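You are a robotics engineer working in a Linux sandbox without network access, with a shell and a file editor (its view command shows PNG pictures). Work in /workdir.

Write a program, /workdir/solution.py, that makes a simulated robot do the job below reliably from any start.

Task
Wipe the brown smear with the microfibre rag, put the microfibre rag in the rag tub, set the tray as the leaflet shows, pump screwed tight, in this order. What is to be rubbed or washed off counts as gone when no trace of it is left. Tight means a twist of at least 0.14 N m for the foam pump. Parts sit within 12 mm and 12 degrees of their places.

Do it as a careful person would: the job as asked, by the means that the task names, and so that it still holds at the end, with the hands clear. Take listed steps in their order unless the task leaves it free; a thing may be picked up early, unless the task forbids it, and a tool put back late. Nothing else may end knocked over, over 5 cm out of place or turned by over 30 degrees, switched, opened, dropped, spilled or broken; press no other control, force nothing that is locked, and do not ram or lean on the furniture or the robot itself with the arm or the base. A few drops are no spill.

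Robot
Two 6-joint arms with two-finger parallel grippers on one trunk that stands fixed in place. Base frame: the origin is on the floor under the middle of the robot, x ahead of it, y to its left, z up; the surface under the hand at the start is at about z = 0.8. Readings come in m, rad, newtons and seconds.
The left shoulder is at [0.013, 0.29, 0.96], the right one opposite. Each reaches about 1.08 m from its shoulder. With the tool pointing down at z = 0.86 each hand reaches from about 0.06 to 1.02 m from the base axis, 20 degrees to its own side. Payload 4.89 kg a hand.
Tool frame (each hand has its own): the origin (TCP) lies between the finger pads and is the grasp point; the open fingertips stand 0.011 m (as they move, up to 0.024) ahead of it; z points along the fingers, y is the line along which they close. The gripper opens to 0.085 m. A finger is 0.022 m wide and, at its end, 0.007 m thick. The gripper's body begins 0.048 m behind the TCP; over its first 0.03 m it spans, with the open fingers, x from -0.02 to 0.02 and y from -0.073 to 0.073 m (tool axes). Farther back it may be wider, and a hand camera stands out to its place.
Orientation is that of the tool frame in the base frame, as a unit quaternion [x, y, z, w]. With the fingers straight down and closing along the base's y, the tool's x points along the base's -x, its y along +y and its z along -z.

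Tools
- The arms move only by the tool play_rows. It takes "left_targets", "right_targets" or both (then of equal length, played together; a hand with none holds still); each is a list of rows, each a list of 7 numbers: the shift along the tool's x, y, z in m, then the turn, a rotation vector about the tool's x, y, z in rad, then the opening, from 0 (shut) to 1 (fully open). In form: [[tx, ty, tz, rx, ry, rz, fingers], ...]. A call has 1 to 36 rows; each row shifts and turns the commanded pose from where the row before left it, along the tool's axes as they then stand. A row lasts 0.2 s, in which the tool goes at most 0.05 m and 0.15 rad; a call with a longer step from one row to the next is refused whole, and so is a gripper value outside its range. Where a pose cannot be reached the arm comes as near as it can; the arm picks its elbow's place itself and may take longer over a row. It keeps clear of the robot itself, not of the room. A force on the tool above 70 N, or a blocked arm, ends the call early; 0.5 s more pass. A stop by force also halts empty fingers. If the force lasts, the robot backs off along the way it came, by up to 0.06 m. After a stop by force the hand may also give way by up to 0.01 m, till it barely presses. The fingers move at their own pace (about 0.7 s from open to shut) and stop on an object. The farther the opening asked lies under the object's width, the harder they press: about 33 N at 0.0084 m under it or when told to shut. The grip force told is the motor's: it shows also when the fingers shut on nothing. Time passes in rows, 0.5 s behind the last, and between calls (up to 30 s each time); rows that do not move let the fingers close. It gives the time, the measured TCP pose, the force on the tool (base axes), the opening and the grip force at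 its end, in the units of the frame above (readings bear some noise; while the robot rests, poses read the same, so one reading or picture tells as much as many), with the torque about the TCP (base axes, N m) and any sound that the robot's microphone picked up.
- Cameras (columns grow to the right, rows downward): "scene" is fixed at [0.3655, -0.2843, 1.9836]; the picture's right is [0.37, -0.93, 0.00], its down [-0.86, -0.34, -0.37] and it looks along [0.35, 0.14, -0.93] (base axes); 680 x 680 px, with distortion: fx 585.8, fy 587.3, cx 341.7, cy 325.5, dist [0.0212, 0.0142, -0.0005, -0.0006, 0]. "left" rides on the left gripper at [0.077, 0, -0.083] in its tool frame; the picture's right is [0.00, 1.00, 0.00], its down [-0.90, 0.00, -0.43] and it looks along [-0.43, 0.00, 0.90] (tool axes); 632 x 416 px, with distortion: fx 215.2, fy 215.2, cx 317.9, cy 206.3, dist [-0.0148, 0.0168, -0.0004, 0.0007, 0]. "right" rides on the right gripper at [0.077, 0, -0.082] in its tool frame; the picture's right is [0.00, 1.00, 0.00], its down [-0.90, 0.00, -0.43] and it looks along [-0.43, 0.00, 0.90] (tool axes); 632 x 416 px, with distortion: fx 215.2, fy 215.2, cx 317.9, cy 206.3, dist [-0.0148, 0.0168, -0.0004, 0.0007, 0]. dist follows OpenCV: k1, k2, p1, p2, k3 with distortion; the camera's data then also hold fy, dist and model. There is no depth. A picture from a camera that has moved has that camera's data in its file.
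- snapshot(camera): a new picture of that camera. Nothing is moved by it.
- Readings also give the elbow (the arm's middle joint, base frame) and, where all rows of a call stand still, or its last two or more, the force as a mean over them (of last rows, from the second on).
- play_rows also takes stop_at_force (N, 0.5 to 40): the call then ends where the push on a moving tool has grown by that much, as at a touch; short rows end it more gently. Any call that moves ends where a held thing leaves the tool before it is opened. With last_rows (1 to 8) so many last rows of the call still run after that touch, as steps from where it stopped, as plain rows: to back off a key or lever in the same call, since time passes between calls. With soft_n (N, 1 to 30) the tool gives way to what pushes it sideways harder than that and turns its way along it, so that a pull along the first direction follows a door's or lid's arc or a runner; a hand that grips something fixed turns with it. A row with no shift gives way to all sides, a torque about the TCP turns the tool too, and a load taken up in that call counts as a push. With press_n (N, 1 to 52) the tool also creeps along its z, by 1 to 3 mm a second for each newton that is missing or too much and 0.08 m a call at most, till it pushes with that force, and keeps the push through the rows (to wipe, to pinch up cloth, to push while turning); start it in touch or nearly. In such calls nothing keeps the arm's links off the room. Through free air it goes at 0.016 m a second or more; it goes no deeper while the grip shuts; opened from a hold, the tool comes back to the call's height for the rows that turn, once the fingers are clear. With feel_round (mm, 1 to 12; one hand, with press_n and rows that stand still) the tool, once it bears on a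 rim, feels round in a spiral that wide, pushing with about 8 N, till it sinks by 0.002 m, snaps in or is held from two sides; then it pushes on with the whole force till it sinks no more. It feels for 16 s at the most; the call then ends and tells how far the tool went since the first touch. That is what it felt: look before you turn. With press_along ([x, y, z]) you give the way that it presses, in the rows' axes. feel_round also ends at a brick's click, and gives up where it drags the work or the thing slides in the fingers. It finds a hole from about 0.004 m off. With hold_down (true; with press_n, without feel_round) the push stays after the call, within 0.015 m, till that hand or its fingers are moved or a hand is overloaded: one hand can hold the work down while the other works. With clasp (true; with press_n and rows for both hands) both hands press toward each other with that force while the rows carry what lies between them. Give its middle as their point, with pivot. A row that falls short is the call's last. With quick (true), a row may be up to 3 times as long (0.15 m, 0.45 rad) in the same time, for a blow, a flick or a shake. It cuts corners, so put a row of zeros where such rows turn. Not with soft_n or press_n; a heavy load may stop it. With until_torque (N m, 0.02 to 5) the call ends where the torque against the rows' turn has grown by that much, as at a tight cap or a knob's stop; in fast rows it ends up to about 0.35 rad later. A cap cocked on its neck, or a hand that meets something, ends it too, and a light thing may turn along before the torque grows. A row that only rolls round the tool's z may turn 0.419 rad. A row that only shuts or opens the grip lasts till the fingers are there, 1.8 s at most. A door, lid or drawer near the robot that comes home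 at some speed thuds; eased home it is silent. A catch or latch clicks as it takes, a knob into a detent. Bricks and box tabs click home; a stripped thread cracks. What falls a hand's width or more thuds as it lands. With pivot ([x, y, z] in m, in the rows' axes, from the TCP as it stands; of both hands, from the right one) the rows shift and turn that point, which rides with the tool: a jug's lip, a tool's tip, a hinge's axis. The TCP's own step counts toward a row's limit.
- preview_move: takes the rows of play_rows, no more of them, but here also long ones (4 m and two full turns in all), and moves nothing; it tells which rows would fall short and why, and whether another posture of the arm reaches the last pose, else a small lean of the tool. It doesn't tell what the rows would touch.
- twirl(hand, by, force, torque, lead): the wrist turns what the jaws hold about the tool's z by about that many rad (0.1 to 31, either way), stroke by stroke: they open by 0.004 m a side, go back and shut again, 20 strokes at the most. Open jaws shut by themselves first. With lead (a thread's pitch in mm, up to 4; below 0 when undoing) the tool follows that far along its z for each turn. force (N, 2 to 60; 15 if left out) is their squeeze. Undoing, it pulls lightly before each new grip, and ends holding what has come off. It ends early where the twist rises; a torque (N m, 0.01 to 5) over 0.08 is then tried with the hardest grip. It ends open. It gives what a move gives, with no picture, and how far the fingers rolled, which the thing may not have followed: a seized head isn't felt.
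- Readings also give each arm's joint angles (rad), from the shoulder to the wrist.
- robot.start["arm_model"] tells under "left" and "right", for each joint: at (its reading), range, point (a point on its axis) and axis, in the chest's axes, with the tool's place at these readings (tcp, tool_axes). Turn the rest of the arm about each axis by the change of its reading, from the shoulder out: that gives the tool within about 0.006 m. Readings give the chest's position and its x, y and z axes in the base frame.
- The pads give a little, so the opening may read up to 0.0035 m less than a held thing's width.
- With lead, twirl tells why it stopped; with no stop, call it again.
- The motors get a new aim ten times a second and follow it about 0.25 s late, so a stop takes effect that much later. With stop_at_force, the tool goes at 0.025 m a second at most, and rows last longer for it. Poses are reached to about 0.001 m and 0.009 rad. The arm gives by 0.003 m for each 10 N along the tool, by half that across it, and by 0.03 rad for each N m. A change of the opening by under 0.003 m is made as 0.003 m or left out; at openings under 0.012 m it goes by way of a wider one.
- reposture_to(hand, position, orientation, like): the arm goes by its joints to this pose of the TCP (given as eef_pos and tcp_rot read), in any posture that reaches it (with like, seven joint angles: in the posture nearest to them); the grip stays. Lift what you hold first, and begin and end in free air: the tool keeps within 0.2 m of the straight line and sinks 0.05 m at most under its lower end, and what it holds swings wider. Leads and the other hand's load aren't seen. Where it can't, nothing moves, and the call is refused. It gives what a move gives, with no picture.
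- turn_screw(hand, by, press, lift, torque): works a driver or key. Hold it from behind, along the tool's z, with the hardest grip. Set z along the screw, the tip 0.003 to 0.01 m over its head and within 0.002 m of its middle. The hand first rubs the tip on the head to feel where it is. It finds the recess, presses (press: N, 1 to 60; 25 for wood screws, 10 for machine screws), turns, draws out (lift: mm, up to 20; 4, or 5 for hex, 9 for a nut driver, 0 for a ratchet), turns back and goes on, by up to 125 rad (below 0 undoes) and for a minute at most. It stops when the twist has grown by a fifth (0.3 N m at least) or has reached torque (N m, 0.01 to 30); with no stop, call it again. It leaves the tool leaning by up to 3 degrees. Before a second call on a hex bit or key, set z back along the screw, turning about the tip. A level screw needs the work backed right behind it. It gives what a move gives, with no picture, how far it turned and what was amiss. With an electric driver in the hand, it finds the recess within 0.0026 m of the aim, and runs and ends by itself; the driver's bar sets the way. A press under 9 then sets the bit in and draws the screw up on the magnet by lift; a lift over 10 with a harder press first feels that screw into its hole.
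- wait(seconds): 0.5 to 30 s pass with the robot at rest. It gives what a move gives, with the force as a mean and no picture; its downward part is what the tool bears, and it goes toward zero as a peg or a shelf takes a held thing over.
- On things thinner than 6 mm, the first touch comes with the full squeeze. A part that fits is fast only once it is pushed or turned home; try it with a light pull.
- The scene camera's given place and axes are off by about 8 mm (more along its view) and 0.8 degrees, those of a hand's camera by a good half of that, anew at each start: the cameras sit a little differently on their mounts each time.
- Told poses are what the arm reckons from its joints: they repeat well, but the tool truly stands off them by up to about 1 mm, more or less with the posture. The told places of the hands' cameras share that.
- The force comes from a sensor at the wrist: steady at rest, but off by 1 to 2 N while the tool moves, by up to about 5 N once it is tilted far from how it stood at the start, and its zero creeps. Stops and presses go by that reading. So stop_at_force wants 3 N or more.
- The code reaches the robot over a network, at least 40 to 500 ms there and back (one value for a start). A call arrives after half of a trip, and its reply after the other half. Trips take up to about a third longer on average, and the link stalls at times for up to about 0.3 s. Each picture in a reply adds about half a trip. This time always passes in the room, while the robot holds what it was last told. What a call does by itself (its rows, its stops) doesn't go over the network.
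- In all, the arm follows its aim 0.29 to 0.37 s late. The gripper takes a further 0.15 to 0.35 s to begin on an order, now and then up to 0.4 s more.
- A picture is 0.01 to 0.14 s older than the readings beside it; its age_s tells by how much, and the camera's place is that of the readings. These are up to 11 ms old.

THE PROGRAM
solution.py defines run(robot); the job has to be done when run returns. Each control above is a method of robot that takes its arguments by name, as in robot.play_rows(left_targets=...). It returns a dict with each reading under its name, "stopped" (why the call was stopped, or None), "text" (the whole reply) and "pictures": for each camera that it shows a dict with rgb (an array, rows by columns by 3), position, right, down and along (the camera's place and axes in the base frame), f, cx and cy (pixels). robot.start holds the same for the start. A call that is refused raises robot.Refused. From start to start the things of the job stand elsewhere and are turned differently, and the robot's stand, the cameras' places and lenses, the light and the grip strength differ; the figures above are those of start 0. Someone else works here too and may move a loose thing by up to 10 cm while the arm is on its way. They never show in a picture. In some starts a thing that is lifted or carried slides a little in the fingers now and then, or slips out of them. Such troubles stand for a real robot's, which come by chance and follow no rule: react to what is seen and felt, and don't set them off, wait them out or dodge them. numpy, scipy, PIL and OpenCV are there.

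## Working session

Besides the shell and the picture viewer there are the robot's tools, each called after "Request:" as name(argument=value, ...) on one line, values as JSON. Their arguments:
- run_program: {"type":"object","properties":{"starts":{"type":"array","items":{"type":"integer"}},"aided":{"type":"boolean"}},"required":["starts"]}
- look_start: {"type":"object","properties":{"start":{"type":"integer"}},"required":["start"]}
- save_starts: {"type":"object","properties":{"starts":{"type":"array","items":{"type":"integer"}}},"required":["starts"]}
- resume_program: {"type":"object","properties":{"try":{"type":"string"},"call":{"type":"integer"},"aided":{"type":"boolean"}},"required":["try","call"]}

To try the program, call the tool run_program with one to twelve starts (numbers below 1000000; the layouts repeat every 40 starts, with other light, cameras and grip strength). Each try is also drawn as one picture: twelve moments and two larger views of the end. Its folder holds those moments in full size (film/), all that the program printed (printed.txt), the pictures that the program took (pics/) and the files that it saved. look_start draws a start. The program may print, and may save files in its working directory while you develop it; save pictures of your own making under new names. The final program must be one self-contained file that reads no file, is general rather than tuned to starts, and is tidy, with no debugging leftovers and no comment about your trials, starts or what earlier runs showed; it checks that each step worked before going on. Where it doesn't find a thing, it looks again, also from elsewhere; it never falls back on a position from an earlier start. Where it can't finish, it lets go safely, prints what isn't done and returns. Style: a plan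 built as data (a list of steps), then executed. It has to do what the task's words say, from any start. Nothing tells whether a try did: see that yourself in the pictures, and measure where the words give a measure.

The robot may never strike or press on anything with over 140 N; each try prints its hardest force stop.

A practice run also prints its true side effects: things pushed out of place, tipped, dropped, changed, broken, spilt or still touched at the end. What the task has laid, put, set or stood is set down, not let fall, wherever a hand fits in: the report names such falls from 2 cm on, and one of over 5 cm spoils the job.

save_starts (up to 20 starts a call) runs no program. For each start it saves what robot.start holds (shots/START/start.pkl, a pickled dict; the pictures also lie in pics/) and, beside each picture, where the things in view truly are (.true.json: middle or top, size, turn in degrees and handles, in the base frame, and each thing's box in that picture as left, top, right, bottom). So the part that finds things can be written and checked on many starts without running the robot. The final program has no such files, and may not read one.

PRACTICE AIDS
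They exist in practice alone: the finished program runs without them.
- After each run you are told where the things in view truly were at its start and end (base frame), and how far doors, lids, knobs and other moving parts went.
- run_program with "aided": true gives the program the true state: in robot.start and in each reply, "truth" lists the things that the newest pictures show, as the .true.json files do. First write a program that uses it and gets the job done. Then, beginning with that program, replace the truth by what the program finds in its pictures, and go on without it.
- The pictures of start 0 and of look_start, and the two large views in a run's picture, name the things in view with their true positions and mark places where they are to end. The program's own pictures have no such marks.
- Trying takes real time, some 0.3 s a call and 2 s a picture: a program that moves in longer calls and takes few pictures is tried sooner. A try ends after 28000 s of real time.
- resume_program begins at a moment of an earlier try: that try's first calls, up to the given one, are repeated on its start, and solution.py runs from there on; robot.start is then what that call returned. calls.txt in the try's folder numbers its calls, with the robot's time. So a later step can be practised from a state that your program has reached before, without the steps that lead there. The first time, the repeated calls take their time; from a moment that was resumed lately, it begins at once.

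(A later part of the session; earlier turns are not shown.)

```bash
cd /workdir && cat src/h_skills.py
```

```text
# ------------------------------------------------------------------ skills

HANGING_RAG = np.array([(0, 0, .04, .045)] + [(x, y, .075, .03) for x in (-.04, .04) for y in (-.025, .025)])
SWEEP = [np.array([x, y, COUNTER]) for x, y in (
    (.6, -.3), (.9, -.3), (.9, -.6), (.6, -.65), (.4, -.35), (.6, .1), (.9, .1), (.85, .35), (.5, .3))]
HANDY = (0.5, -0.4, COUNTER), (0.62, 0.25, COUNTER)
TOUCH, COSTLY, RELAY_COST = 4.0, 3.5, 1.5
DITHERS = 0.002 * np.array([(0, 0), (1, 0), (-1, 0), (0, 1), (0, -1), (1, 1), (-1, -1), (1, -1), (-1, 1)])


def near(first, second, distance, angle):
    step = inverse(first) @ second
    return norm(step[:3, 3]) < distance and norm(turn_of(step)) < angle


class Worker:
    """Looking, taking, carrying and setting down, each checked as it is done.

    One hand works at a time: `hand` holds the thing `held` in the pose `grip`, or the rag.
    """

    def __init__(self, robot, kinds):
        self.arms, self.scene = Arms(robot), Scene(kinds)
        self.planner = Planner(self.scene, self.arms)
        self.hand = self.held = self.grip = self.origin = None
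        self.has_rag = False

    def carried(self, hand):
        return [self.held, *self.held.riders] if self.held and hand == self.hand else []

    def after_move(self, stopped):
        """Keep track of what is held. Passes on why the move was stopped."""
        thing, slipped = self.held, "left the tool" in (stopped or "")
        if thing:
            thing.move_to(self.arms.tool(self.hand) @ self.grip)
            if slipped or not self.arms.grips(self.hand):
                thing.move_to(thing.model.grounded(thing.pose, COUNTER))
                thing.lost, self.held = True, None
                raise Setback(f"{thing} has slipped out of the fingers")
        if self.has_rag and (slipped or self.arms.width(self.hand) < 0.0012):
            self.has_rag = False
            raise Setback("the rag has slipped out of the fingers")
        return stopped

    def go(self, hand, *targets, **options):
        return self.after_move(self.arms.go(hand, *targets, **options))

    def travel(self, hand, end):
        """Take a hand, with what it holds, through free air to a pose."""
        carried = self.carried(hand)
        shells = [apply(inverse(self.arms.tool(hand)) @ thing.pose, thing.model.shell) for thing in carried]
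        load = np.vstack([HANGING_RAG if self.has_rag and hand == self.hand else NO_LOAD]
                         + [np.c_[shell, np.zeros(len(shell))] for shell in shells])
        if near(self.arms.tool(hand), end, 0.002, 0.02):
            return
        stopped = self.after_move(self.arms.follow(hand, self.planner.route(hand, end, load, carried)))
        if stopped or not near(self.arms.tool(hand), end, 0.015, 0.06):
            raise Setback(f"the {hand} hand did not get where it should ({stopped})")

    def make_way_for(self, hand):
        self.travel(other(hand), PARKED[other(hand)])

    def look(self, hand):
        view = self.arms.view(hand)
        self.scene.review(view, but=self.carried(self.hand))
        return view

    def inspect(self, target, sides=ANY_SIDE, pitch=0.15, distance=0.3, but=()):
        """Bring a free hand's camera to look at a point."""
        busy = self.held or self.has_rag
        hand, tool = self.planner.viewpoint([other(self.hand)] if busy else HANDS, target, sides, pitch, distance, but)
        if not busy:
            self.make_way_for(hand)
        self.travel(hand, tool)
        return self.look(hand)

    def find(self, thing):
        """Look for a thing from three sides where it was, or else all over the counter. Gives the last views."""
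        for spot in [None] * (thing.pose is not None) + SWEEP:
            thing.lost = True
            if spot is None or self.scene.locate(thing, [self.inspect(spot, pitch=0.3)], tumbled=True):
                views = [self.inspect(thing.middle, side, 0.5, 0.22, [thing]) for side in np.radians([180, 300, 60])]
                if self.scene.locate(thing, views, tumbled=True):
                    return views
        raise Setback(f"{thing} is nowhere to be seen")

    def read_label(self, thing):
        """Look at a labelled thing from the side till it is clear which way it faces."""
        for k in range(3):
            if not thing.model.label or not thing.upright or thing.lost or front_of(thing.votes)[1] < 0.06:
                return
            edges = heading(-thing.pose[:3, 0]) + np.array([-1, 1]) * (np.radians(thing.model.label[3]) + 0.5 * k)
            self.scene.track(thing, self.inspect(thing.middle, edges, 0.8, 0.2, [thing]))

    def approach(self, thing, transfer):
        """Stand off from a grasp and look. Says whether the thing is as the grasp was planned for."""
        hand, tool = transfer.hand, thing.pose @ transfer.grasp
        self.make_way_for(hand)
        self.arms.opening[hand] = self.planner.opening(hand, tool, transfer.width)
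        self.travel(hand, tool @ shift(z=-STAND_OFF))
        return self.scene.track(thing, self.look(hand)) and near(tool, thing.pose @ transfer.grasp, 0.008, 0.1)

    def close_on(self, hand, thing, tool, width, squeeze):
        """Advance from the stand-off and grip a thing, or back off again if it is not there."""
        self.arms.go(hand, tool @ shift(z=-STAND_OFF), tool @ shift(z=-0.065), pace=0.02)
        trouble = self.arms.go(hand, tool, pace=0.005, stop_at_force=TOUCH)
        opening = self.arms.opening[hand]
        if not trouble:
            self.arms.set_fingers(hand, width - squeeze)
            if self.arms.grips(hand) and abs(self.arms.width(hand) - width) < 0.005:
                return
            trouble = f"the fingers stand {self.arms.width(hand):.4f} m apart"
        self.withdraw(hand, opening)
        raise Setback(f"{thing} was not gripped: {trouble}")

    def withdraw(self, hand, opening):
        self.arms.set_fingers(hand, opening)
        self.arms.go(hand, self.arms.tool(hand) @ shift(z=-STAND_OFF), pace=0.025)

    def take(self, thing, transfer):
        hand = transfer.hand
        self.close_on(hand, thing, thing.pose @ transfer.grasp, transfer.width, GRASPS[thing.kind].squeeze)
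        self.hand, self.held, self.grip = hand, thing, inverse(transfer.grasp)
        self.origin = thing.pose
        for support in self.scene.known():
            support.riders = [rider for rider in support.riders if rider is not thing]
        self.go(hand, shift(z=LIFT) @ self.arms.tool(hand), pace=0.015)
        self.check_grip(self.look(hand))
        drawn = self.planner.way_out(hand, thing) @ self.arms.tool(hand)
        if not near(drawn, self.arms.tool(hand), 0.002, 0.02):
            self.go(hand, drawn, pace=0.01)

    def check_grip(self, *views):
        """Measure how the held thing sits in the fingers."""
        self.scene.track_in_hand(self.held, views)
        self.grip = inverse(views[0].tool) @ self.held.pose

    def side_views(self):
        """A view of the held thing by the other hand's camera, from beyond the fingers, if one can be had."""
        tool, views = self.arms.tool(self.hand), []
        sides = heading(np.multiply.outer([-1, 1], tool[:3, 1]) + tool[:3, 2])
        with suppress(NoWay):
            views.append(self.inspect(self.held.middle, sides, 1.0, 0.2, [self.held]))
        self.make_way_for(self.hand)
        return views

    def hover(self, goal):
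        """Bring the held thing over a goal as both are seen from there. Gives the pose it is to sink to."""
        hand, thing = self.hand, self.held
        for _ in range(4):
            place = self.planner.placement(hand, thing, goal)
            self.travel(hand, shift(z=goal.rise) @ goal.poses[place] @ inverse(self.grip))
            views = [self.look(hand)]
            if goal.support and thing.kind == "pump":
                views += self.side_views()
            self.check_grip(*views)
            if goal.support and not all([self.scene.track(goal.support, view, 0.5) for view in views]):
                raise Setback(f"{goal.support} is not where it was")
            if near(shift(z=goal.rise) @ goal.poses[place], thing.pose, 0.01, 0.1):
                return goal.poses[place]
        raise Setback(f"{thing} does not stay still in the fingers")

    def lower(self, goal, where):
        """Lower the held thing till it bears, trying round its place if it catches. Says whether it is down."""
        hand, thing, tool = self.hand, self.held, where @ inverse(self.grip)
        hooked = thing.kind == "cover" and goal.support
        slack = 0.03 if not goal.support else 0.012 if not goal.sink else 0.0085 if thing.kind == "pump" else 0.006
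        if hooked:
            first, *rest = self.planner.hooking(hand, thing, goal.support, where)
            self.go(hand, first, pace=0.012)
            self.go(hand, *rest, pace=0.002, stop_at_force=2 * TOUCH)
            self.go(hand, shift(z=0.004) @ tool, pace=0.002, stop_at_force=TOUCH)
        else:
            self.go(hand, shift(z=goal.rise - 0.005) @ tool, shift(z=goal.sink + 0.008) @ tool,
                    pace=0.005, stop_at_force=2 * TOUCH)
        for k, dither in enumerate(DITHERS if goal.sink and not hooked else DITHERS[:1]):
            height = thing.pose[2, 3] - where[2, 3] + 0.005
            if k:
                self.go(hand, shift(z=0.005) @ self.arms.tool(hand), shift(*dither, height) @ tool, pace=0.005)
            pace = 0.002 + max(height - 0.025, 0) / 40
            if not self.go(hand, shift(*dither, -0.014) @ tool, pace=pace, stop_at_force=TOUCH) and goal.support:
                print(f"nothing bears {thing} at its place")
                break
            if thing.pose[2, 3] - where[2, 3] < slack:
                return True
            print(f"{thing} has caught {thing.pose[2, 3] - where[2, 3]:.3f} m above its place")
        self.go(hand, shift(z=goal.rise) @ tool, pace=0.015)
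        return False

    def put(self, goal):
        """Set the held thing down at a goal, let go and see how it stands. On the counter the pump may roll away."""
        hand, thing = self.hand, self.held
        for _ in range(3):
            where = self.hover(goal)
            if self.lower(goal, where):
                break
        else:
            if goal.support:
                goal.support.lost = True
            raise Setback(f"{thing} will not go down into its place")
        thing.move_to(where)
        self.held, thing.lost = None, thing.kind == "pump" and not goal.support
        if goal.support:
            goal.support.riders.append(thing)
        self.withdraw(hand, self.planner.opening(hand, self.arms.tool(hand), self.arms.width(hand)))
        self.scene.track(thing, self.look(hand))

    def bring(self, thing, goal):
        """Bring a thing to a goal, by way of a resting place where one grasp cannot do it."""
        for _ in range(8):
            for needed in (goal.support, thing):
                if needed and needed.lost:
                    self.find(needed)
            if goal.support and not goal.support.upright:
                raise Setback(f"{goal.support} has fallen over")
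            self.read_label(thing)
            if goal.met_by(thing):
                return
            transfer = self.planner.transfer(thing, thing.pose, goal)
            if transfer.cost > COSTLY:
                relay = self.planner.relay(thing, goal)
                transfer = relay if relay.cost + RELAY_COST < transfer.cost else transfer
            if np.isfinite(transfer.cost):
                self.move(thing, transfer)
            else:
                self.make_room_for(thing, goal)
        raise Setback(f"{thing} does not end up in its place")

    def move(self, thing, transfer):
        """Take a thing and set it down at its goal, or straight back if it slides far as it is lifted."""
        if self.approach(thing, transfer):
            self.take(thing, transfer)
            slid = norm((self.grip @ transfer.grasp)[:3, 3]) > 0.015
            if slid:
                print(f"{thing} has slid in the fingers")
            self.put(Goal(self.origin[None]) if slid else transfer.goal)

    def make_room_for(self, thing, goal):
        """Put aside a loose thing that keeps the fingers from a thing or its goal, or else get it into the open."""
        into_open = self.planner.transfer(thing, thing.pose, self.aside(thing, 2, thing.middle.clip(*HANDY)))
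        hemmed_in = np.isinf(into_open.cost)
        spot = thing.middle if hemmed_in else goal.poses[0, :3, 3]
        seated = [rider for support in self.scene.known() for rider in support.riders
                  if support is not thing or rider.kind == "pump"]
        for neighbour in sorted(self.scene.known([thing, *seated]), key=lambda rival: norm(rival.middle - spot)):
            if neighbour.kind in GRASPS and norm(neighbour.middle - spot) < 0.12:
                transfer = self.planner.transfer(neighbour, neighbour.pose, self.aside(neighbour, 2))
                if np.isfinite(transfer.cost):
                    self.move(neighbour, transfer)
                    return
        if hemmed_in:
            self.nudge(thing)
        elif not thing.upright:
            self.move(thing, into_open)
        else:
            raise Setback(f"there is no way to bring {thing} to its place")

    def nudge(self, thing):
        hand, (first, last) = self.planner.nudging(thing)
        self.make_way_for(hand)
        self.arms.opening[hand] = NUDGING_OPENING
        self.travel(hand, shift(z=STAND_OFF) @ first)
        thing.lost, blocked = True, self.go(hand, first, pace=0.005, stop_at_force=TOUCH)
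        if not blocked:
            self.go(hand, last, pace=0.005, stop_at_force=TOUCH)
        self.go(hand, pose(STAND_OFF * UP - 0.1 * (last - first)[:3, 3]) @ self.arms.tool(hand), pace=0.02)
        if blocked:
            raise Setback(f"the fingers do not get behind {thing}")

    def aside(self, thing, count, towards=None):
        """A goal on the free counter near a thing or a point. A held thing may also lie as it was found."""
        rests = [*thing.rests, self.origin] if self.held and lean(self.origin) > 1.2 else thing.rests
        spots = self.planner.free_spots(thing, thing.middle if towards is None else towards, count)
        turns = 24 if self.held else 8
        return Goal(np.concatenate([self.planner.resting_poses(thing.model, np.array(rests), spot, turns)
                                    for spot in spots]))

    def drag(self, thing, way):
        """Draw the tray or the tub over the counter, with the fingers inside its leading wall."""
        start, ahead = thing.middle, way / norm(way)
        points = thing.pose[:3, 3] + 0.034 * UP + np.arange(0, 0.2, 0.001)[:, None] * ahead
        gaps = thing.model.solids[0].distance(apply(inverse(thing.pose), points - 0.02 * UP))
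        first, last = points[np.argmax(gaps < 0.028)], points[np.argmax(gaps < 0.011)] + way
        options = [(*self.planner.stance(hand, [first], 0.03, heading(way) + ENDS), hand) for hand in HANDS]
        cost, turn, hand = min(options, key=lambda option: option[0])
        if np.isinf(cost):
            raise Setback(f"there is no way to reach into {thing}")
        self.make_way_for(hand)
        self.arms.opening[hand] = 0.03
        self.travel(hand, pose(first + 0.06 * UP) @ turn)
        if self.scene.track(thing, self.look(hand)) and norm(thing.middle - start) < 0.008:
            self.go(hand, pose(first) @ turn, pace=0.005, stop_at_force=TOUCH)
            last[2] = self.arms.tool(hand)[2, 3] + 0.001
            if last[2] - fingertip(0.03) < COUNTER + thing.model.height - 0.004:
                self.go(hand, pose(last) @ turn, pace=0.005, stop_at_force=15)
                thing.move_to(shift(*(way + self.arms.tool(hand)[:3, 3] - last)[:2]) @ thing.pose)
            self.go(hand, pose(0.1 * UP - 0.01 * ahead) @ self.arms.tool(hand), pace=0.02)
            self.scene.track(thing, self.look(hand))
        return thing.middle - start
```

```bash
cd /workdir && cat runs/053_start2105/printed.txt; ls runs/053_start2105/ runs/053_start2105/pics | head -30; sed -n 110,215p runs/053_start2105/calls.txt | cut -c1-200
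```

```text
done: find the things
done: clear the smear
done: wipe the smear
done: put the rag in the tub
done: leave the tub in its place
done: leave the tray in its place
done: stand the bottle on the tray
the pump has caught 0.011 m above its place
the pump has caught 0.011 m above its place
done: put the pump in the bottle
the bottle is 0.019 m from where it was
setback (screw the pump tight): the bottle is not where it was
setback (screw the pump tight): the pump was not gripped: stopped in row 13 (right hand): the force on the tool changed by as much as was asked; the commanded pose now lies on the row's line, as far along as the tool got
setback (screw the pump tight): the pump was not gripped: stopped in row 13 (right hand): the force on the tool changed by as much as was asked; the commanded pose now lies on the row's line, as far along as the tool got
setback (screw the pump tight): the pump was not gripped: stopped in row 13 (right hand): the force on the tool changed by as much as was asked; the commanded pose now lies on the row's line, as far along as the tool got
setback (screw the pump tight): the bottle is not where it was
setback (screw the pump tight): the pump is nowhere to be seen
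done: put the bottle in its place
done: put the dish in its place
done: put the soap in its place
done: put the right glass in its place
done: put the left glass in its place
done: put the right cover in its place
done: put the left cover in its place
done: put the block in its place
done: put the orange miniature in its place
done: put the blue miniature in its place
done: put the pink miniature in its place
done: check the tray
done: clear the hands
NOT DONE: screw the pump tight
runs/053_start2105/:
calls.txt
film
film.png
pics
printed.txt
solution.py

runs/053_start2105/pics:
000_left.json
000_left.png
000_right.json
000_right.png
000_scene.json
000_scene.png
002_left.json
002_left.png
004_right.json
004_right.png
008_right.json
008_right.png
011_right.json
011_right.png
015_left.json
015_left.png
017_left.json
017_left.png
020_left.json
020_left.png
023_left.json
110 298.7 s play_rows
111 300.3 s play_rows
112 300.7 s snapshot
113 306.2 s play_rows
114 306.6 s snapshot
115 310.9 s play_rows
116 311.2 s snapshot
117 315.4 s play_rows
118 317.6 s play_rows
119 323.9 s play_rows
120 325.5 s play_rows
121 327.5 s play_rows
122 329.1 s play_rows
123 332.1 s play_rows
124 333.9 s play_rows
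125 335.7 s play_rows
126 336.1 s snapshot
127 342.1 s play_rows
128 346.0 s play_rows
129 346.3 s snapshot
130 350.4 s play_rows
131 350.8 s snapshot
132 352.9 s play_rows
133 356.8 s play_rows
134 358.6 s play_rows
135 362.5 s play_rows
136 362.8 s snapshot
137 364.5 s play_rows
138 366.1 s play_rows
139 369.5 s play_rows
140 370.8 s play_rows
141 372.6 s play_rows
142 374.6 s play_rows
143 376.4 s play_rows
144 380.3 s play_rows
145 386.2 s play_rows
146 390.4 s play_rows
147 390.7 s snapshot
148 392.9 s play_rows
149 396.8 s play_rows
150 398.6 s play_rows
151 402.7 s play_rows
152 403.0 s snapshot
153 405.0 s play_rows
154 406.6 s play_rows
155 410.3 s play_rows
156 411.6 s play_rows
157 413.4 s play_rows
158 415.0 s play_rows
159 416.8 s play_rows
160 420.7 s play_rows
161 426.4 s play_rows
162 430.5 s play_rows
163 430.9 s snapshot
164 433.0 s play_rows
165 436.6 s play_rows
166 438.5 s play_rows
167 442.6 s play_rows
168 442.9 s snapshot
169 444.8 s play_rows
170 448.4 s play_rows
171 449.6 s play_rows
172 451.4 s play_rows
173 453.2 s play_rows
174 455.0 s play_rows
175 458.9 s play_rows
176 464.3 s play_rows
177 468.3 s play_rows
178 468.7 s snapshot
179 475.3 s play_rows
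180 479.2 s play_rows
181 479.5 s snapshot
182 483.9 s play_rows
183 484.3 s snapshot
184 486.2 s play_rows
185 489.8 s play_rows
186 491.7 s play_rows
187 493.3 s play_rows
188 493.6 s snapshot
189 499.2 s play_rows
190 501.6 s play_rows
191 502.0 s snapshot
192 504.4 s play_rows
193 506.5 s play_rows
194 508.1 s play_rows
195 509.9 s play_rows
196 510.3 s snapshot
197 513.1 s play_rows
198 513.5 s snapshot
199 518.0 s play_rows
200 518.3 s snapshot
201 522.3 s play_rows
202 522.6 s snapshot
203 526.7 s play_rows
204 527.0 s snapshot
205 530.1 s play_rows
206 530.5 s snapshot
207 533.4 s play_rows
208 533.8 s snapshot
209 536.7 s play_rows
210 537.3 s snapshot
211 540.3 s play_rows
212 540.6 s snapshot
213 544.0 s play_rows
214 546.7 s play_rows
215 547.0 s snapshot
```

```bash
cd /workdir && cat src/g_planning.py
```

```text
# ------------------------------------------------------------------ planning

STAND_OFF, LIFT, FINGER_ROOM, NUDGING_OPENING = 0.085, 0.04, 0.0045, 0.013
ANY_SIDE = np.radians(np.arange(0, 360, 15))
ENDS, SIDES = np.radians([0, 180]), np.radians([90, 270])
NO_LOAD = np.zeros((0, 4))
PARKED = {"left": shift(0.33, 0.25, 1.12) @ DOWN, "right": shift(0.36, -0.42, 1.12) @ DOWN}
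PARKED_BALLS = {hand: Posture(hand, tool).balls(FULL_OPENING) for hand, tool in PARKED.items()}
# A cover is hooked over one side of the rim at a slant, drawn against it and levelled: its poses over its seat.
HOOKING = np.array([shift(0.027 + aside, 0, height) @ spin("y", slant) @ shift(-0.027) for aside, height, slant in (
    (.007, .021, .26), (.007, .01, .26), (-.002, .007, .26), (-.002, .0045, .26), (-.001, .0045, 0))])
COLLAR_GRIP, COLLAR_WIDTH, COLLAR_OPENING = shift(z=0.124) @ DOWN, 0.0366, 0.052


class Setback(Exception):
    """Something went wrong that another try may mend."""


class NoWay(Setback):
    """A hand has no free way to where it should go, and has not moved."""


class Grasps:
    """The ways to grip a kind of thing, as tool poses in its frame.

    Each grip gives its width, the turns about z that it allows, the height of the fingers'
    lowest corner, how far they reach past the thing's axis, and a cost. It may add the pose
    in which the thing is taken to lie for these figures, if that is not upright.
    """

    def __init__(self, kind, squeeze, *grips):
        self.squeeze, found = squeeze, []
        for width, turns, low, bite, cost, *lying in grips:
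            turn, tilt = (a.ravel() for a in np.meshgrid(turns, np.radians(np.arange(-110, 111, 10))))
            height = low + bite * np.abs(np.cos(tilt)) + 0.011 * np.abs(np.sin(tilt))
            poses = shift(z=height) @ spin("z", turn) @ spin("y", tilt) @ DOWN @ shift(z=bite - fingertip(width))
            poses = inverse(lying[0]) @ poses if lying else poses
            balls = apply(poses[:, None] @ shift(z=-np.linspace(0, 0.06, 7)), hand_balls(width + 2 * FINGER_ROOM))
            gaps = np.min([part.distance(balls.reshape(-1, 3)) for part in MODELS[kind].solids], axis=0)
            poses = poses[(gaps.reshape(balls.shape[:-1]) - BALL_RADII[:balls.shape[2]]).min((1, 2)) > 0.002]
            found.append((poses, np.full(len(poses), width), np.full(len(poses), cost)))
        self.poses, self.widths, self.costs = (np.concatenate(column) for column in zip(*found))


GRASPS = {
    "bottle": Grasps("bottle", .012, (.054, ANY_SIDE, .064, .01, 0), (.054, ANY_SIDE, .04, .012, .1)),
    "pump": Grasps("pump", .012, (COLLAR_WIDTH, ANY_SIDE, .09, .009, 0), (COLLAR_WIDTH, ANY_SIDE, .093, .005, .8),
                   (.025, ANY_SIDE, .127, .006, 2.5), (.0314, ANY_SIDE, .143, .006, 3),
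                   (.0044, ANY_SIDE, .042, .004, 4)),
    "dish": Grasps("dish", .007, (.055, SIDES, .0035, .004, 0), (.078, ENDS, .0035, .004, .2)),
    "soap": Grasps("soap", .007, (.0376, SIDES, .0135, .003, 0), (.0596, ENDS, .0135, .003, .1)),
    "glass": Grasps("glass", .005, (.05, ANY_SIDE, .05, .012, 0)),
    "cover": Grasps("cover", .004, (.058, ANY_SIDE, .0035, .004, 0)),
    "block": Grasps("block", .009, (.042, SIDES, .005, .006, 0), (.042, SIDES, .014, .004, 2),
                    (.024, SIDES, .019, .006, 2, shift(-.012, 0, .021) @ LYING)),
    **dict.fromkeys(("orange", "blue", "pink"), Grasps(
        "pink", .009, (.027, ANY_SIDE, .042, .012, 0), (.027, ANY_SIDE, .04, .005, .3)))}
STEADYING = Grasps("bottle", .012, *((.054, ANY_SIDE, low, .007, 0) for low in (.034, .041, .058)))

Transfer = namedtuple("Transfer", "cost hand grasp width goal")
NO_TRANSFER = Transfer(np.inf, None, None, None, None)


class Goal:
    """Where a thing is to go: any of some poses on a support or on the counter, `sink` deep within it."""

    def __init__(self, places, support=None, sink=0.0):
        self.places, self.support, self.sink, self.rise = places, support, sink, sink + 0.025

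    @property
    def poses(self):
        return self.places if self.support is None else self.support.pose @ self.places

    def met_by(self, thing):
        misses = np.array([thing.model.error(thing.pose, where) for where in self.poses])
        angle = {"pump": 0.22, "bottle": 0.09}.get(thing.kind, 0.135)
        return not thing.lost and (misses < [0.007, angle]).all(1).any()


def gazing(target, yaw, pitch, distance):
    """Tool poses whose camera sees a point, clear of the fingers, along `yaw` and `pitch` from straight down."""
    eyes = pose(target) @ spin("z", yaw) @ spin("y", -pitch) @ shift(z=distance) @ DOWN
    return eyes @ spin("y", 0.22) @ shift(-0.077, 0, 0.083)


def strain(hand, *tools):
    """The cost of how near to its limits the arm comes in the given batches of poses."""
    ease = np.min([Posture(hand, batch).ease for batch in np.broadcast_arrays(*tools)], axis=0)
    return np.where(ease > 0, 1.5 * (1 - ease) ** 2, np.inf)


def station_strain(hand, tools, rise):
    """The cost of gripping or letting go in these poses, of standing off from them and of rising."""
    slant = lean(tools @ DOWN)
    return (strain(hand, tools, tools @ shift(z=-STAND_OFF), shift(z=rise) @ tools)
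            + np.where(slant < 1.45, 0.6 * slant * (1 + slant), np.inf) + 0.4 * (-tools[..., 2, 0]).clip(0))


def crowding(gaps, room=0.015):
    """The cost of gaps to obstacles (the last axis) that are less than `room`."""
    return np.where(gaps.min(-1) > 0.001, np.sum((1 - gaps / room).clip(0) ** 2, -1), np.inf)


def apart(balls, others):
    """How far each set of one arm's balls stays from all the given sets of the other's."""
    big = BALL_RADII > 0.02
    gaps = cdist(balls[..., big, :].reshape(-1, 3), others[..., big, :].reshape(-1, 3))
    gaps = (gaps - np.resize(BALL_RADII[big], gaps.shape[1])).min(1)
    return (gaps.reshape(balls[..., big, 0].shape) - BALL_RADII[big]).min(-1)


class Planner:
    """Chooses grasps, resting places, viewpoints and ways that keep clear of the scene."""

    def __init__(self, scene, arms):
        self.scene, self.arms = scene, arms

    def gaps(self, hand, tools, width, but=()):
        """How far the arm would stay from the counter, the walls, each thing and, last, the other arm when parked."""
        balls = Posture(hand, tools).balls(width)
        return np.concatenate([self.scene.gaps(balls, 1.1 * BALL_RADII - 0.0007, but),
                               (apart(balls, PARKED_BALLS[other(hand)])[..., None] / 3 - 0.008).clip(max=FAR)], -1)

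    def detour(self, hand, tools):
        """The cost of getting from where the hand is to these poses."""
        here = self.arms.tool(hand)
        return (0.15 * np.abs(Posture(hand, tools).roll - Posture(hand, here).roll)
                + norm(tools[..., :3, 3] - here[:3, 3]))

    def station_crowding(self, hand, tools, widths, rise, but, support=None):
        """The cost of what the hand comes near to at a grasp. It may come close to what the thing rests on."""
        rooms = [0.004, 0.015, 0.015, *(0.004 if thing in (support, self.scene["tray"]) else 0.015
                                        for thing in self.scene.known(but)), 0.015]
        opened = tools[:, None] @ shift(z=-np.array([0, 0.02, 0.05, STAND_OFF]))
        shut = shift(z=[0, rise / 2, rise]) @ tools[:, None]
        widths = np.minimum(widths[:, None] + np.repeat([2 * FINGER_ROOM, 0], [4, 3]), FULL_OPENING)
        return 2 * crowding(self.gaps(hand, np.concatenate([opened, shut], 1), widths, but).min(1), np.array(rooms))

    def transfer(self, thing, start, goal):
        """The cheapest way to take a thing from a pose to a goal in a single grasp."""
        grasps, goals, best = GRASPS[thing.kind], goal.poses, NO_TRANSFER
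        for hand in HANDS:
            picks = start @ grasps.poses
            first = grasps.costs + station_strain(hand, picks, LIFT) + 0.3 * self.detour(hand, picks)
            usable = np.flatnonzero(first < best.cost)
            places = goals[:, None] @ grasps.poses[usable]
            costs = first[usable] + station_strain(hand, places, goal.rise)
            costs += 0.05 * np.abs(Posture(hand, places).roll - Posture(hand, picks[usable]).roll)
            live = costs.min(0) < best.cost
            if not live.any():
                continue
            tried = usable[live]
            costs[:, live] += self.station_crowding(hand, picks[tried], grasps.widths[tried], LIFT, [thing])
            order = np.argsort(costs.ravel())
            for chunk in np.split(order, range(150, 1501, 150))[:-1]:
                place, k = np.unravel_index(chunk[costs.ravel()[chunk] < best.cost], costs.shape)
                if len(k):
                    widths = grasps.widths[usable[k]]
                    totals = costs[place, k] + self.station_crowding(
                        hand, places[place, k], widths, goal.rise, [thing, *thing.riders], goal.support)
                    n = totals.argmin()
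                    if totals[n] < best.cost:
                        best = Transfer(totals[n], hand, grasps.poses[usable[k[n]]], widths[n], goal)
        return best

    def placement(self, hand, thing, goal):
        """Which of a goal's poses the held thing is best brought to. The pump is held out to the other hand."""
        tools = shift(z=0.003) @ goal.poses @ inverse(thing.pose) @ self.arms.tool(hand)
        widths = np.full(len(tools), self.arms.width(hand))
        costs = (station_strain(hand, tools, goal.rise) + self.detour(hand, tools)
                 + self.station_crowding(hand, tools, widths, goal.rise, [thing, *thing.riders], goal.support))
        if thing.kind == "pump" and goal.support:
            costs += 2 * (0.3 + SIDE[hand] * tools[:, 1, 2]).clip(0)
        if np.isinf(costs.min()) and (goal.support or len(costs) > 1):
            raise Setback(f"{thing} cannot be set down there as it is held")
        return costs.argmin()

    def way_out(self, hand, thing):
        """The shift that draws a lifted thing out from under what overhangs it. Mostly none is needed."""
        shares = np.linspace(0, 1, 13)[:, None]
        if self.scene.gaps(apply(pose(0.06 * shares * UP) @ thing.pose, thing.model.shell), 0.0, [thing]).min() > 0.002:
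            return np.eye(4)
        draws = np.multiply.outer([0, 0.06, 0.09, 0.12], SPOKES[::2]).reshape(-1, 1, 3)
        moves = pose(np.concatenate([draws * shares, draws + 0.06 * shares * UP], 1))
        tools = moves @ self.arms.tool(hand)
        gaps = np.concatenate([self.scene.gaps(apply(moves @ thing.pose, thing.model.shell), 0.0, [thing]),
                               self.gaps(hand, tools, self.arms.width(hand), [thing])], -1)
        costs = np.sum((1 - gaps / 0.012).clip(0) ** 4, (1, 2)) + strain(hand, tools).max(1) + norm(draws[:, 0])
        return pose(draws[costs.argmin(), 0])

    def hooking(self, hand, cover, glass, seat):
        """The tool's poses for hooking the held cover over a glass, best on the side away from the camera."""
        sides = spin("z", ANY_SIDE[::2])[:, None]
        tools = seat @ sides @ HOOKING @ inverse(sides) @ inverse(cover.pose) @ self.arms.tool(hand)
        costs = (strain(hand, tools).max(1) + np.sum((seat @ sides)[:, 0, :3, 0] * tools[:, -1, :3, 0], -1)
                 + crowding(self.gaps(hand, tools, self.arms.width(hand), [cover, glass]).min(1)))
        return tools[costs.argmin()]

    def free_spots(self, thing, towards, count):
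        """Roomy points of the counter near a given one, well away from the smear and from each other."""
        spots = GRID[::8, ::8].reshape(-1, 2)
        spots = spots[self.scene.on_counter(spots, thing.model.reach + 0.03) & (spots[:, 0] > 0.4)]
        size = thing.model.reach if thing.kind in ("pump", "block") or not thing.upright else 0.03
        room = self.scene.gaps(np.c_[spots, np.full(len(spots), COUNTER + 0.02)][:, None], size + 0.04, [thing])
        costs = norm(spots - towards[:2]) + 0.5 * crowding(room[:, 1:] + 0.025, 0.06).clip(max=20)
        costs += 9.0 * (cdist(spots, self.scene.smear[::10]) < RAG_SWEEP + size + 0.01).any(1)
        for _ in range(count):
            spot = spots[costs.argmin()]
            costs += norm(spots - spot) < 0.12
            yield spot

    def resting_poses(self, model, rests, spot, turns):
        """Poses of a thing on a spot of the counter, in each of some ways to rest, turned all round."""
        poses = (spin("z", np.linspace(0, 2 * np.pi, turns, endpoint=False))[:, None] @ rests).reshape(-1, 4, 4)
        return model.grounded(pose(np.r_[spot, 0] - model.middle(poses)) @ poses, COUNTER)

    def relay(self, thing, goal):
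        """The cheapest transfer to a resting place from which the goal can be reached, costed with that."""
        best = NO_TRANSFER
        for spot in self.free_spots(thing, (thing.middle + 2 * goal.poses[0, :3, 3]) / 3 * [0.7, 1, 1], 2):
            for rest in self.resting_poses(thing.model, thing.rests, spot, 8 if thing.model.symmetry else 1):
                first = self.transfer(thing, thing.pose, Goal(rest[None]))
                if first.cost < best.cost:
                    cost = first.cost + self.transfer(thing, rest, goal).cost
                    best = first._replace(cost=cost) if cost < best.cost else best
        return best

    def opening(self, hand, tool, width):
        """The opening with which the fingers best keep clear of a thing and its neighbours."""
        widths = np.minimum(width + 2 * np.linspace(0.013, FINGER_ROOM, 5), FULL_OPENING)
        tools = np.broadcast_to(tool @ shift(z=-np.array([0, 0.02, 0.05])), (5, 3, 4, 4))
        return widths[np.argmin(np.sum((1 - self.gaps(hand, tools, widths[:, None]).min(1) / 0.012).clip(0) ** 2, -1))]

    def stance(self, hand, points, width, yaws=ANY_SIDE, but=()):
        """The cost and the orientation, leaning as little as may be, that best bring the tool to all the points."""
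        yaw, tilt, side = (a.ravel() for a in np.meshgrid(yaws, np.radians([0, 8, 16, 24, 32]), ANY_SIDE[::3]))
        turns = pose(turn=tilt[:, None] * SPOKES[(side / ROUND[1]).round().astype(int)]) @ spin("z", yaw) @ DOWN
        tools = pose(points) @ turns[:, None]
        costs = (strain(hand, tools, shift(z=0.16) @ tools).max(1) + 4 * tilt ** 2 + 12 * turns[:, 2, 1] ** 2
                 + crowding(self.gaps(hand, tools, width, but)[..., 1:].min(1), 0.03) + self.detour(hand, tools[:, 0]))
        return costs.min(), turns[costs.argmin()]

    def nudging(self, thing):
        """The hand, and the tool's first and last pose, for pushing a thing to where it can be gripped."""
        model, options = thing.model, [(np.inf, None, None)]
        clear = Goal(self.resting_poses(model, thing.rests, next(self.free_spots(thing, thing.middle, 1)), 8))
        behind = np.arange(0.12, 0, -0.001)[:, None]
        for yaw in heading(thing.pose[:3, 0 if thing.upright else 1]) + ANY_SIDE[::2]:
            ahead = spin("z", yaw)[:3, 0]
            points = np.r_[thing.middle[:2], model.lowest(thing.pose) + 0.008] - behind * ahead
            gaps = np.min([part.distance(apply(inverse(thing.pose), points)) for part in model.solids], axis=0)
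            first = points[np.argmax(gaps < 0.025)] + (fingertip(NUDGING_OPENING) - 0.003) * UP
            for length in (0.03, 0.06, 0.09):
                moved = pose(np.linspace(0, length, 10)[:, None] * ahead) @ thing.pose
                room = self.scene.gaps(apply(moved, model.shell), 0.0, [thing])
                if np.any(room < room[0].clip(max=0) - 0.003):
                    break
                onward = self.transfer(thing, moved[-1], clear).cost + 20 * length
                for hand, aside in product(HANDS, (-0.009, 0, 0.009)) if np.isfinite(onward) else ():
                    way = first + aside * np.cross(UP, ahead) + np.linspace(0, length + 0.013, 6)[:, None] * ahead
                    cost, turn = self.stance(hand, way, NUDGING_OPENING, yaw + ANY_SIDE[::6], [thing])
                    cost += crowding(self.gaps(hand, pose(way[0]) @ turn, NUDGING_OPENING)[1:]) + 10 * abs(aside)
                    options.append((cost + onward, hand, pose(way[[0, -1]]) @ turn))
        cost, hand, tools = min(options, key=lambda option: option[0])
        if np.isinf(cost):
            raise Setback(f"there is no way to grip {thing}")
        return hand, tools

    def steadying(self, bottle):
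        """The cost, the hand and the tool pose that best steady a bottle while the other hand screws the pump on."""
        def profile(balls):
            return np.stack([norm(balls[..., :2] - bottle[:2, 3]), balls[..., 2]], -1).reshape(-1, 2)

        but, options = [self.scene["bottle"], self.scene["pump"]], []
        above = bottle @ shift(z=0.017) @ spin("z", ANY_SIDE[::2]) @ COLLAR_GRIP
        swept = apply(shift(z=[0, 0.015, 0.03, 0.05]) @ above[0], hand_balls(COLLAR_OPENING))
        radii = BALL_RADII[:swept.shape[1]]
        for hand in HANDS:
            driver, tools = other(hand), bottle @ STEADYING.poses
            costs = (station_strain(hand, tools, 0.0) + strain(driver, above, shift(z=STAND_OFF - 0.01) @ above).min()
                     + crowding(self.gaps(driver, above, COLLAR_OPENING, but).min(0))
                     + self.station_crowding(hand, tools, STEADYING.widths, 0.0, but))
            balls = Posture(hand, tools).balls(0.054)
            between_arms = apart(balls, Posture(driver, above).balls(COLLAR_OPENING))
            between_hands = (cdist(profile(balls), profile(swept)) - np.tile(radii, len(swept))).min(1)
            between_hands = (between_hands.reshape(len(tools), -1) - BALL_RADII).min(1)
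            costs += 3 * crowding(np.c_[between_arms - 0.02, 3 * between_hands + 0.012], 0.05)
            options.append((costs.min(), hand, tools[costs.argmin()]))
        return min(options, key=lambda option: option[0])

    def viewpoint(self, hands, target, sides, pitch, distance, but=()):
        """A hand and a tool pose whose camera sees a point from about one of the given sides and this pitch."""
        side, slope, far, flip = (a.ravel() for a in np.meshgrid(
            ANY_SIDE, pitch + np.array([-0.17, 0, 0.17]), distance + np.array([0, 0.06, 0.12]), ENDS))
        tools = gazing(target, side + np.pi - flip, slope * np.cos(flip), far)
        eyes = apply(tools, np.array([[0.077, 0, -0.083]]))
        sight = target + (eyes - target) * np.linspace(0.05, 0.6, 12)[:, None]
        costs = (np.abs(wrap(side[:, None] - sides)).min(1) ** 2 + 4 * (slope - pitch) ** 2 + 4 * (far - distance)
                 + 2.0 * (self.scene.gaps(sight, 0.004, but)[:, 3:].min(-1) < 0))
        options = []
        for hand in hands:
            totals = (costs + strain(hand, tools) + self.detour(hand, tools)
                      + crowding(self.gaps(hand, tools, FULL_OPENING) - 0.012, 0.025))
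            if len(hands) == 1:
                between_arms = apart(Posture(hand, tools).balls(FULL_OPENING), self.arms.balls(other(hand)))
                totals += crowding(between_arms[:, None] - 0.05, 0.05)
            options.append((totals.min(), hand, tools[totals.argmin()]))
        cost, hand, tool = min(options, key=lambda option: option[0])
        if np.isinf(cost):
            raise NoWay("no camera can be brought there")
        return hand, tool

    def ways(self, hand, start, end, count):
        """Random ways that rise, cross in a bow (some drawn in toward the robot) while the tool turns, and sink."""
        low = min(start[2, 3], end[2, 3])
        height = low + np.where(np.arange(count) < 16, 0.02 * np.arange(count), RANDOM.uniform(0, 0.3, count))
        wild = np.arange(count)[:, None] >= 16
        share = np.linspace(0, 1, 25)
        places = start[:3, 3] + share[:, None] * (end - start)[:3, 3] + np.zeros((count, 1, 3))
        bows = wild * (RANDOM.normal(size=(count, 2)) * 0.09 - RANDOM.random((count, 1)) ** 3 * [0.25, 0])
        places[..., :2] += (4 * share * (1 - share))[:, None] * bows[:, None]
        places[..., 2] = height[:, None].clip(start[2, 3]) * (1 - share) + height[:, None].clip(end[2, 3]) * share
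        *_, z, w = Rotation.from_matrix((end @ inverse(start))[:3, :3]).as_quat()
        unrolled = Posture(hand, start).roll - Posture(hand, end).roll
        yaw = unrolled + wrap(2 * np.arctan2(z, w) - unrolled)
        tilt = turn_of(inverse(start) @ spin("z", -yaw) @ end)
        pauses = wild * RANDOM.random((2, count, 1)) * np.array([0.4, 0.75])[:, None, None]
        yawed, tilted = ((share - pauses * RANDOM.random(pauses.shape)) / (1 - pauses)).clip(0, 1)
        crossing = spin("z", yawed * yaw) @ start @ pose(turn=tilted[..., None] * tilt)
        crossing[..., :3, 3] = places
        legs = np.linspace(0, 1, 4, endpoint=False)[:, None, None]
        return np.concatenate([start + legs * (crossing[:, :1] - start), crossing,
                               end + legs[::-1] * (crossing[:, -1:] - end)], 1)

    def route(self, hand, end, load=NO_LOAD, but=()):
        """Poses, one row apart, that take the tool and its load (balls in its frame) clear of all to a pose."""
        start, width = self.arms.tool(hand), max(self.arms.opening[hand], min(self.arms.width(hand), FULL_OPENING))
        radii = np.r_[BALL_RADII, load[:, 3]]
        for count in (50, 200, 200, 200):
            ways = self.ways(hand, start, end, count)
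            posture = Posture(hand, ways)
            balls = posture.balls(width)
            gaps = np.concatenate([self.scene.gaps(np.concatenate([balls, apply(ways, load[:, :3])], -2), radii, but),
                                   apart(balls, self.arms.balls(other(hand)))[..., None] / 2 - 0.012], -1)
            least = np.minimum(gaps[:, :1], gaps[:, -1:]).clip(max=0.012) - 0.003
            free = ((gaps > least).all((1, 2)) & (posture.ease > posture.ease[0, 0].clip(max=0) - 0.1).all(1)
                    & (np.abs(np.diff(posture.roll)) < 1.5).all(1))
            lengths = norm(np.diff(ways[..., :3, 3], axis=1)) + 0.1 * np.abs(np.diff(posture.roll))
            heights = ways[:, 1:, 2, 3] - COUNTER
            burden = (1 + 60 * np.sum((1 - gaps[:, 1:] / 0.033).clip(0) ** 2, -1) + (1 - posture.ease[:, 1:]) ** 2
                      + (20 * (heights - heights.min()) if len(load) else 40 * (0.14 - heights).clip(0)))
            costs = np.where(free, np.sum(lengths * burden, 1), np.inf)
            if free.any():
                way = ways[costs.argmin()]
                legs = (way[:5], 0.022), (way[4:-4], ROW_SHIFT), (way[-5:], 0.022)
                return np.concatenate([way[:1], *(paced(leg, pace)[1:] for leg, pace in legs
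                                                  if not np.allclose(leg[0], leg[-1], atol=1e-4))])
        raise NoWay(f"no free way for the {hand} hand")
```

```bash
cd /workdir && cat util.py | head -60; cat mk.py; cat mkprobe.py | head -40; cat lg.py | head -120
```

```text
import numpy as np, cv2, pickle
def load(s): return pickle.load(open(f'/workdir/shots/{s}/start.pkl','rb'))
def project(cam,P):
    P=np.asarray(P,float); d=P-np.asarray(cam['position'])
    z=d@np.asarray(cam['along']); x=d@np.asarray(cam['right'])/z; y=d@np.asarray(cam['down'])/z
    k1,k2,p1,p2,k3=cam.get('dist',[0]*5); r2=x*x+y*y
    g=1+k1*r2+k2*r2*r2+k3*r2**3
    xd=x*g+2*p1*x*y+p2*(r2+2*x*x); yd=y*g+p1*(r2+2*y*y)+2*p2*x*y
    return np.stack([cam['f']*xd+cam['cx'],cam.get('fy',cam['f'])*yd+cam['cy']],-1)
def ortho(cam,x0,x1,y0,y1,z,res):
    xs=np.arange(x1,x0,-res); ys=np.arange(y1,y0,-res)
    X,Y=np.meshgrid(xs,ys,indexing='ij')
    uv=project(cam,np.stack([X,Y,np.full_like(X,z)],-1)).astype(np.float32)
    return cv2.remap(cam['rgb'],uv[...,0],uv[...,1],cv2.INTER_CUBIC)
def save(fn,rgb): cv2.imwrite(fn,np.ascontiguousarray(rgb[...,::-1]))
def grid(ims,n):
    h=max(i.shape[0] for i in ims); w=max(i.shape[1] for i in ims)
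    ims=[cv2.copyMakeBorder(i,0,h-i.shape[0],0,w-i.shape[1],cv2.BORDER_CONSTANT) for i in ims]
    while len(ims)%n: ims.append(np.zeros_like(ims[0]))
    return np.vstack([np.hstack(ims[i:i+n]) for i in range(0,len(ims),n)])
def ld(fn): return pickle.load(open(fn,'rb'))
def ray(cam,uv):
    K=np.array([[cam['f'],0,cam['cx']],[0,cam.get('fy',cam['f']),cam['cy']],[0,0,1.]])
    n=cv2.undistortPoints(np.array(uv,float).reshape(-1,1,2),K,np.array(cam['dist'],float)).reshape(-1,2)
    d=n[:,:1]*cam['right']+n[:,1:]*cam['down']+cam['along']
    return (d/np.linalg.norm(d,axis=1,keepdims=True)).squeeze()
def onz(cam,uv,z):
    d=ray(cam,uv); return cam['position']+d*((z-cam['position'][2])/d[...,2])[...,None]
def tri(obs):
    A=np.zeros((3,3)); b=np.zeros(3)
    for c,uv in obs:
        d=ray(c,uv); M=np.eye(3)-np.outer(d,d); A+=M; b+=M@c['position']
    return np.linalg.solve(A,b)
def bright(im):
    return np.clip(im*(230/np.percentile(im,99)),0,255).astype(np.uint8)
"""python mk.py final | python mk.py dev [LAST=n] [RESUME=('014_start0',3)] [STOP_ON_FAIL=0] [EXTRA=@file]"""
import sys,dev
src=dev.source()
if sys.argv[1]=='dev':
    o=dict(LAST='None',RESUME='None',STOP_ON_FAIL='1',EXTRA='None'); o.update(a.split('=',1) for a in sys.argv[2:])
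    if o['EXTRA'].startswith('@'): o['EXTRA']=repr(open(o['EXTRA'][1:]).read())
    src+='\n'+''.join(f'{k} = {v}\n' for k,v in o.items())+open('/workdir/wrap.py').read()
open('/workdir/solution.py','w').write(src); compile(src,'solution.py','exec'); print(len(src.splitlines()),'lines')
import sys; sys.path.insert(0,'/workdir')
import dev
src=dev.source()+'''
import pickle
def run(robot):
    A=Arms(robot); sc=Scene({}); PL=Planner(sc,A); out=[]; G=np.random.default_rng(SEED)
    for h in HANDS: A.follow(h,PL.route(h,PARKED[h]))
    for hand in HANDS:
        n=0
        while n<700:
            p=G.uniform([.28,-.8,.82],[1.08,.55,1.15]); t=G.uniform(0,1.45); a=G.uniform(0,7)
            T=pose(p,t*np.array([np.cos(a),np.sin(a),0]))@spin("z",G.uniform(0,7))@DOWN
            P=Posture(hand,T)
            if not 0<P.ease<(2 if n%4==0 else .6) or PL.gaps(hand,T[None],.085).min()<.001: continue
            try: way=PL.route(hand,T)
            except NoWay: continue
            n+=1
            way=way[np.unique(np.linspace(0,len(way)-1,min(len(way),37)).round().astype(int))]
            st=inverse(way[:-1])@way[1:]; rows=np.c_[st[:,:3,3],turn_of(st),np.ones(len(st))]
            try: t=robot.preview_move(**{hand+'_targets':rows.tolist()})['text']
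            except robot.Refused as e: t='REFUSED '+str(e)
            out.append((hand,way,t))
    pickle.dump(out,open('probe.pkl','wb'))
SEED='''+sys.argv[1]+'\n'
open('/workdir/solution.py','w').write(src)
"""log tools: R=Run('015_start0'); R.view(n); R.scene(state); R.report(); R.show([...])"""
import dev,pickle,sys,glob,os,cv2,numpy as np,types
from util import grid,save
C=dev.core()
def rgb(v): return np.clip(v.colour**.7*170,0,255).astype(np.uint8)
class Run:
    def __init__(s,name):
        s.name=name; s.d=pickle.load(open(f'/workdir/runs/{name}/log.pkl','rb')); s.log={l['n']:l for l in s.d['log']}; s.ev=s.d['ev']; s.cams={}
    def reply(s,n):
        o={}
        for k in sorted(s.log):
            if k<=n: o.update(s.log[k]['reply'])
        return o
    def pic(s,n):
        l=s.log[n]; h=l['kw']['camera']; ns=[k for k in sorted(s.log) if s.log[k]['name']=='snapshot']
        if n<min(e['n'] for e in s.ev): return Run(s.d['resume'][0]).pic(n)
        f=sorted(glob.glob(f'/workdir/runs/{s.name}/pics/*.png'),key=lambda f:int(os.path.basename(f).split('_')[0]))[ns.index(n)-len(ns)]; assert h in f
        return h,dict(l['cam'][h],rgb=cv2.imread(f)[...,::-1].copy())
    def view(s,n):
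        h,p=s.pic(n); r=types.SimpleNamespace(start=s.reply(n),snapshot=lambda camera:dict(pictures={camera:p})); A=C.Arms(r)
        c=A.cameras[h]=s.cams.get(h) or C.Camera(p,A.tool(h)); s.cams[h]=c; vars(c).update(s.d['end']['cams'][h]); v=A.view(h); v.n=n; v.hand=h; return v
    def scene(s,st):
        sc=C.Scene(C.KINDS)
        for k,d in st['things'].items():
            t=sc[k]; t.pose,t.lost,t.votes,t.riders=d['pose'],d['lost'],d['votes'],[sc[r] for r in d['riders']]
        sc.low,sc.high,sc.smear=st['low'],st['high'],st['smear']; return sc
    def state(s,n):
        """beliefs after all that followed call n"""
        e=[e for e in s.ev if e['n']>n]; return e[0]['state'] if e else s.d['end']
    def at(s,n): return [e for e in s.ev if e['n']==n and e['what']=='view'][0]['state']
    def truth(s,n,kind,near):
        ts=[dev.true_pose(C,t) for t in s.reply(n).get('truth') or [] if dev.KIND.get(t['name'])==kind]
        m=C.MODELS[kind]; return min(ts,key=lambda T:C.norm(m.middle(T)-m.middle(near))) if ts else None
    def err(s,n,name,W):
        k=C.KINDS[name]; m=C.MODELS[k]; T=s.truth(n,k,W)
        if T is None: return '?'
        d=(m.middle(W)-m.middle(T))*1000; return f"{d[0]:.1f},{d[1]:.1f},{d[2]:.1f} {np.degrees(m.error(W,T)[1]):.0f}d"+(f" lean{np.degrees(C.lean(W)):.0f}/{np.degrees(C.lean(T)):.0f}" if max(C.lean(W),C.lean(T))>.02 else '')
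    def report(s,a=24,b=9999,only=None):
        for e in s.ev:
            if a<=e['n']<=b and e['what']!='view' and (not only or any(o in e['thing'] for o in only)):
                W0=e['state']['things'][e['thing']]['pose']; W=e['after']
                print(e['n'],e['what'][-4:],e['thing'][:9],'|',s.err(e['n'],e['thing'],W0) if W0 is not None else '','->',s.err(e['n'],e['thing'],W) if W is not None else None,'' if e['out'] or e['what']=='track_in_hand' else 'LOST')
    def draw(s,n,cls=False,before=False,k=1,names=None,crop=(0,340,66,566)):
        v=s.view(n); sc=s.scene(s.at(n) if before else s.state(n)); im=cv2.resize(dev.classmap(v) if cls else rgb(v),None,fx=k,fy=k,interpolation=cv2.INTER_CUBIC)
        for t in sc.known():
            if names is not None and t.name not in names or ((t.middle-v.eye)@v.pose[:3,2]<.03): continue
            for part,pts,_ in C.outline(v,t.model,t.pose):
                for a in (v.project(C.apply(t.pose,pts))+.5)*k-.5:
                    if 0<=a[0]<im.shape[1] and 0<=a[1]<im.shape[0]: im[int(a[1]+.5)-(k>1):int(a[1]+.5)+1,int(a[0]+.5)-(k>1):int(a[0]+.5)+1]=(255,0,255) if t.lost else (255,0,0)
        im=np.ascontiguousarray(im[int(crop[0]*k):int(crop[1]*k),int(crop[2]*k):int(crop[3]*k)]); cv2.putText(im,f'{s.name[9:]}:{n}',(4,16),0,.55,(255,255,0),2); return im
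    def calls(s,a,b):
        for n in range(a,b+1):
            if n not in s.log: continue
            l=s.log[n]; r=l['reply']; kw=l['kw']; h=kw.get('camera') or ('left' if 'left_targets' in kw else 'right')
            if l['name']=='snapshot': print(n,'snap',h); continue
            print(n,h[0],len(kw[h+'_targets']),'op%.4f'%(kw[h+'_targets'][-1][6]*.085),*[k[:7] for k in kw if 'targets' not in k],r[h+'_eef_pos'],'w',r[h+'_width'],'g',r[h+'_grasp_force'],'F',r[h+'_contact_force'],(r['stopped'] or '')[:70])
    def fits(s,e,k=1.5,crop=(120,400,170,460)):
        """picture of a track event with its result"""
        n=max(m for m in s.log if m<=e['n'] and s.log[m]['name']=='snapshot'); v=s.view(n); im=cv2.resize(rgb(v),None,fx=k,fy=k,interpolation=cv2.INTER_CUBIC)
        for W,c in ((e['state']['things'][e['thing']]['pose'],(0,0,255)),(e['after'],(255,0,0))):
            if W is None: continue
            for part,pts,_ in C.outline(v,C.MODELS[C.KINDS[e['thing']]],W):
                for a in (v.project(C.apply(W,pts))+.5)*k-.5:
                    if 0<=a[0]<im.shape[1] and 0<=a[1]<im.shape[0]: im[int(a[1]+.5)-1:int(a[1]+.5)+1,int(a[0]+.5)-1:int(a[0]+.5)+1]=c
        im=np.ascontiguousarray(im[int(crop[0]*k):int(crop[1]*k),int(crop[2]*k):int(crop[3]*k)]); cv2.putText(im,f'{s.name[9:]}:{n}',(4,16),0,.55,(255,255,0),2); return im
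```

```bash
cd /workdir && python - <<'E'
import cv2, numpy as np, glob
fs=[glob.glob(f'runs/053_start2105/pics/{n}_*.png')[0] for n in (116,126,129,131,136,152,179 if False else 178,181,183)]
ims=[]
for f in fs:
    im=cv2.imread(f); cv2.putText(im,f.split('/')[-1],(5,20),0,0.7,(0,0,255),2); ims.append(im)
rows=[np.hstack(ims[i:i+3]) for i in (0,3,6)]
cv2.imwrite('v/a.png',np.vstack(rows))
E
```

```text
Traceback (most recent call last):
  File "<stdin>", line 2, in <module>
IndexError: list index out of range
```

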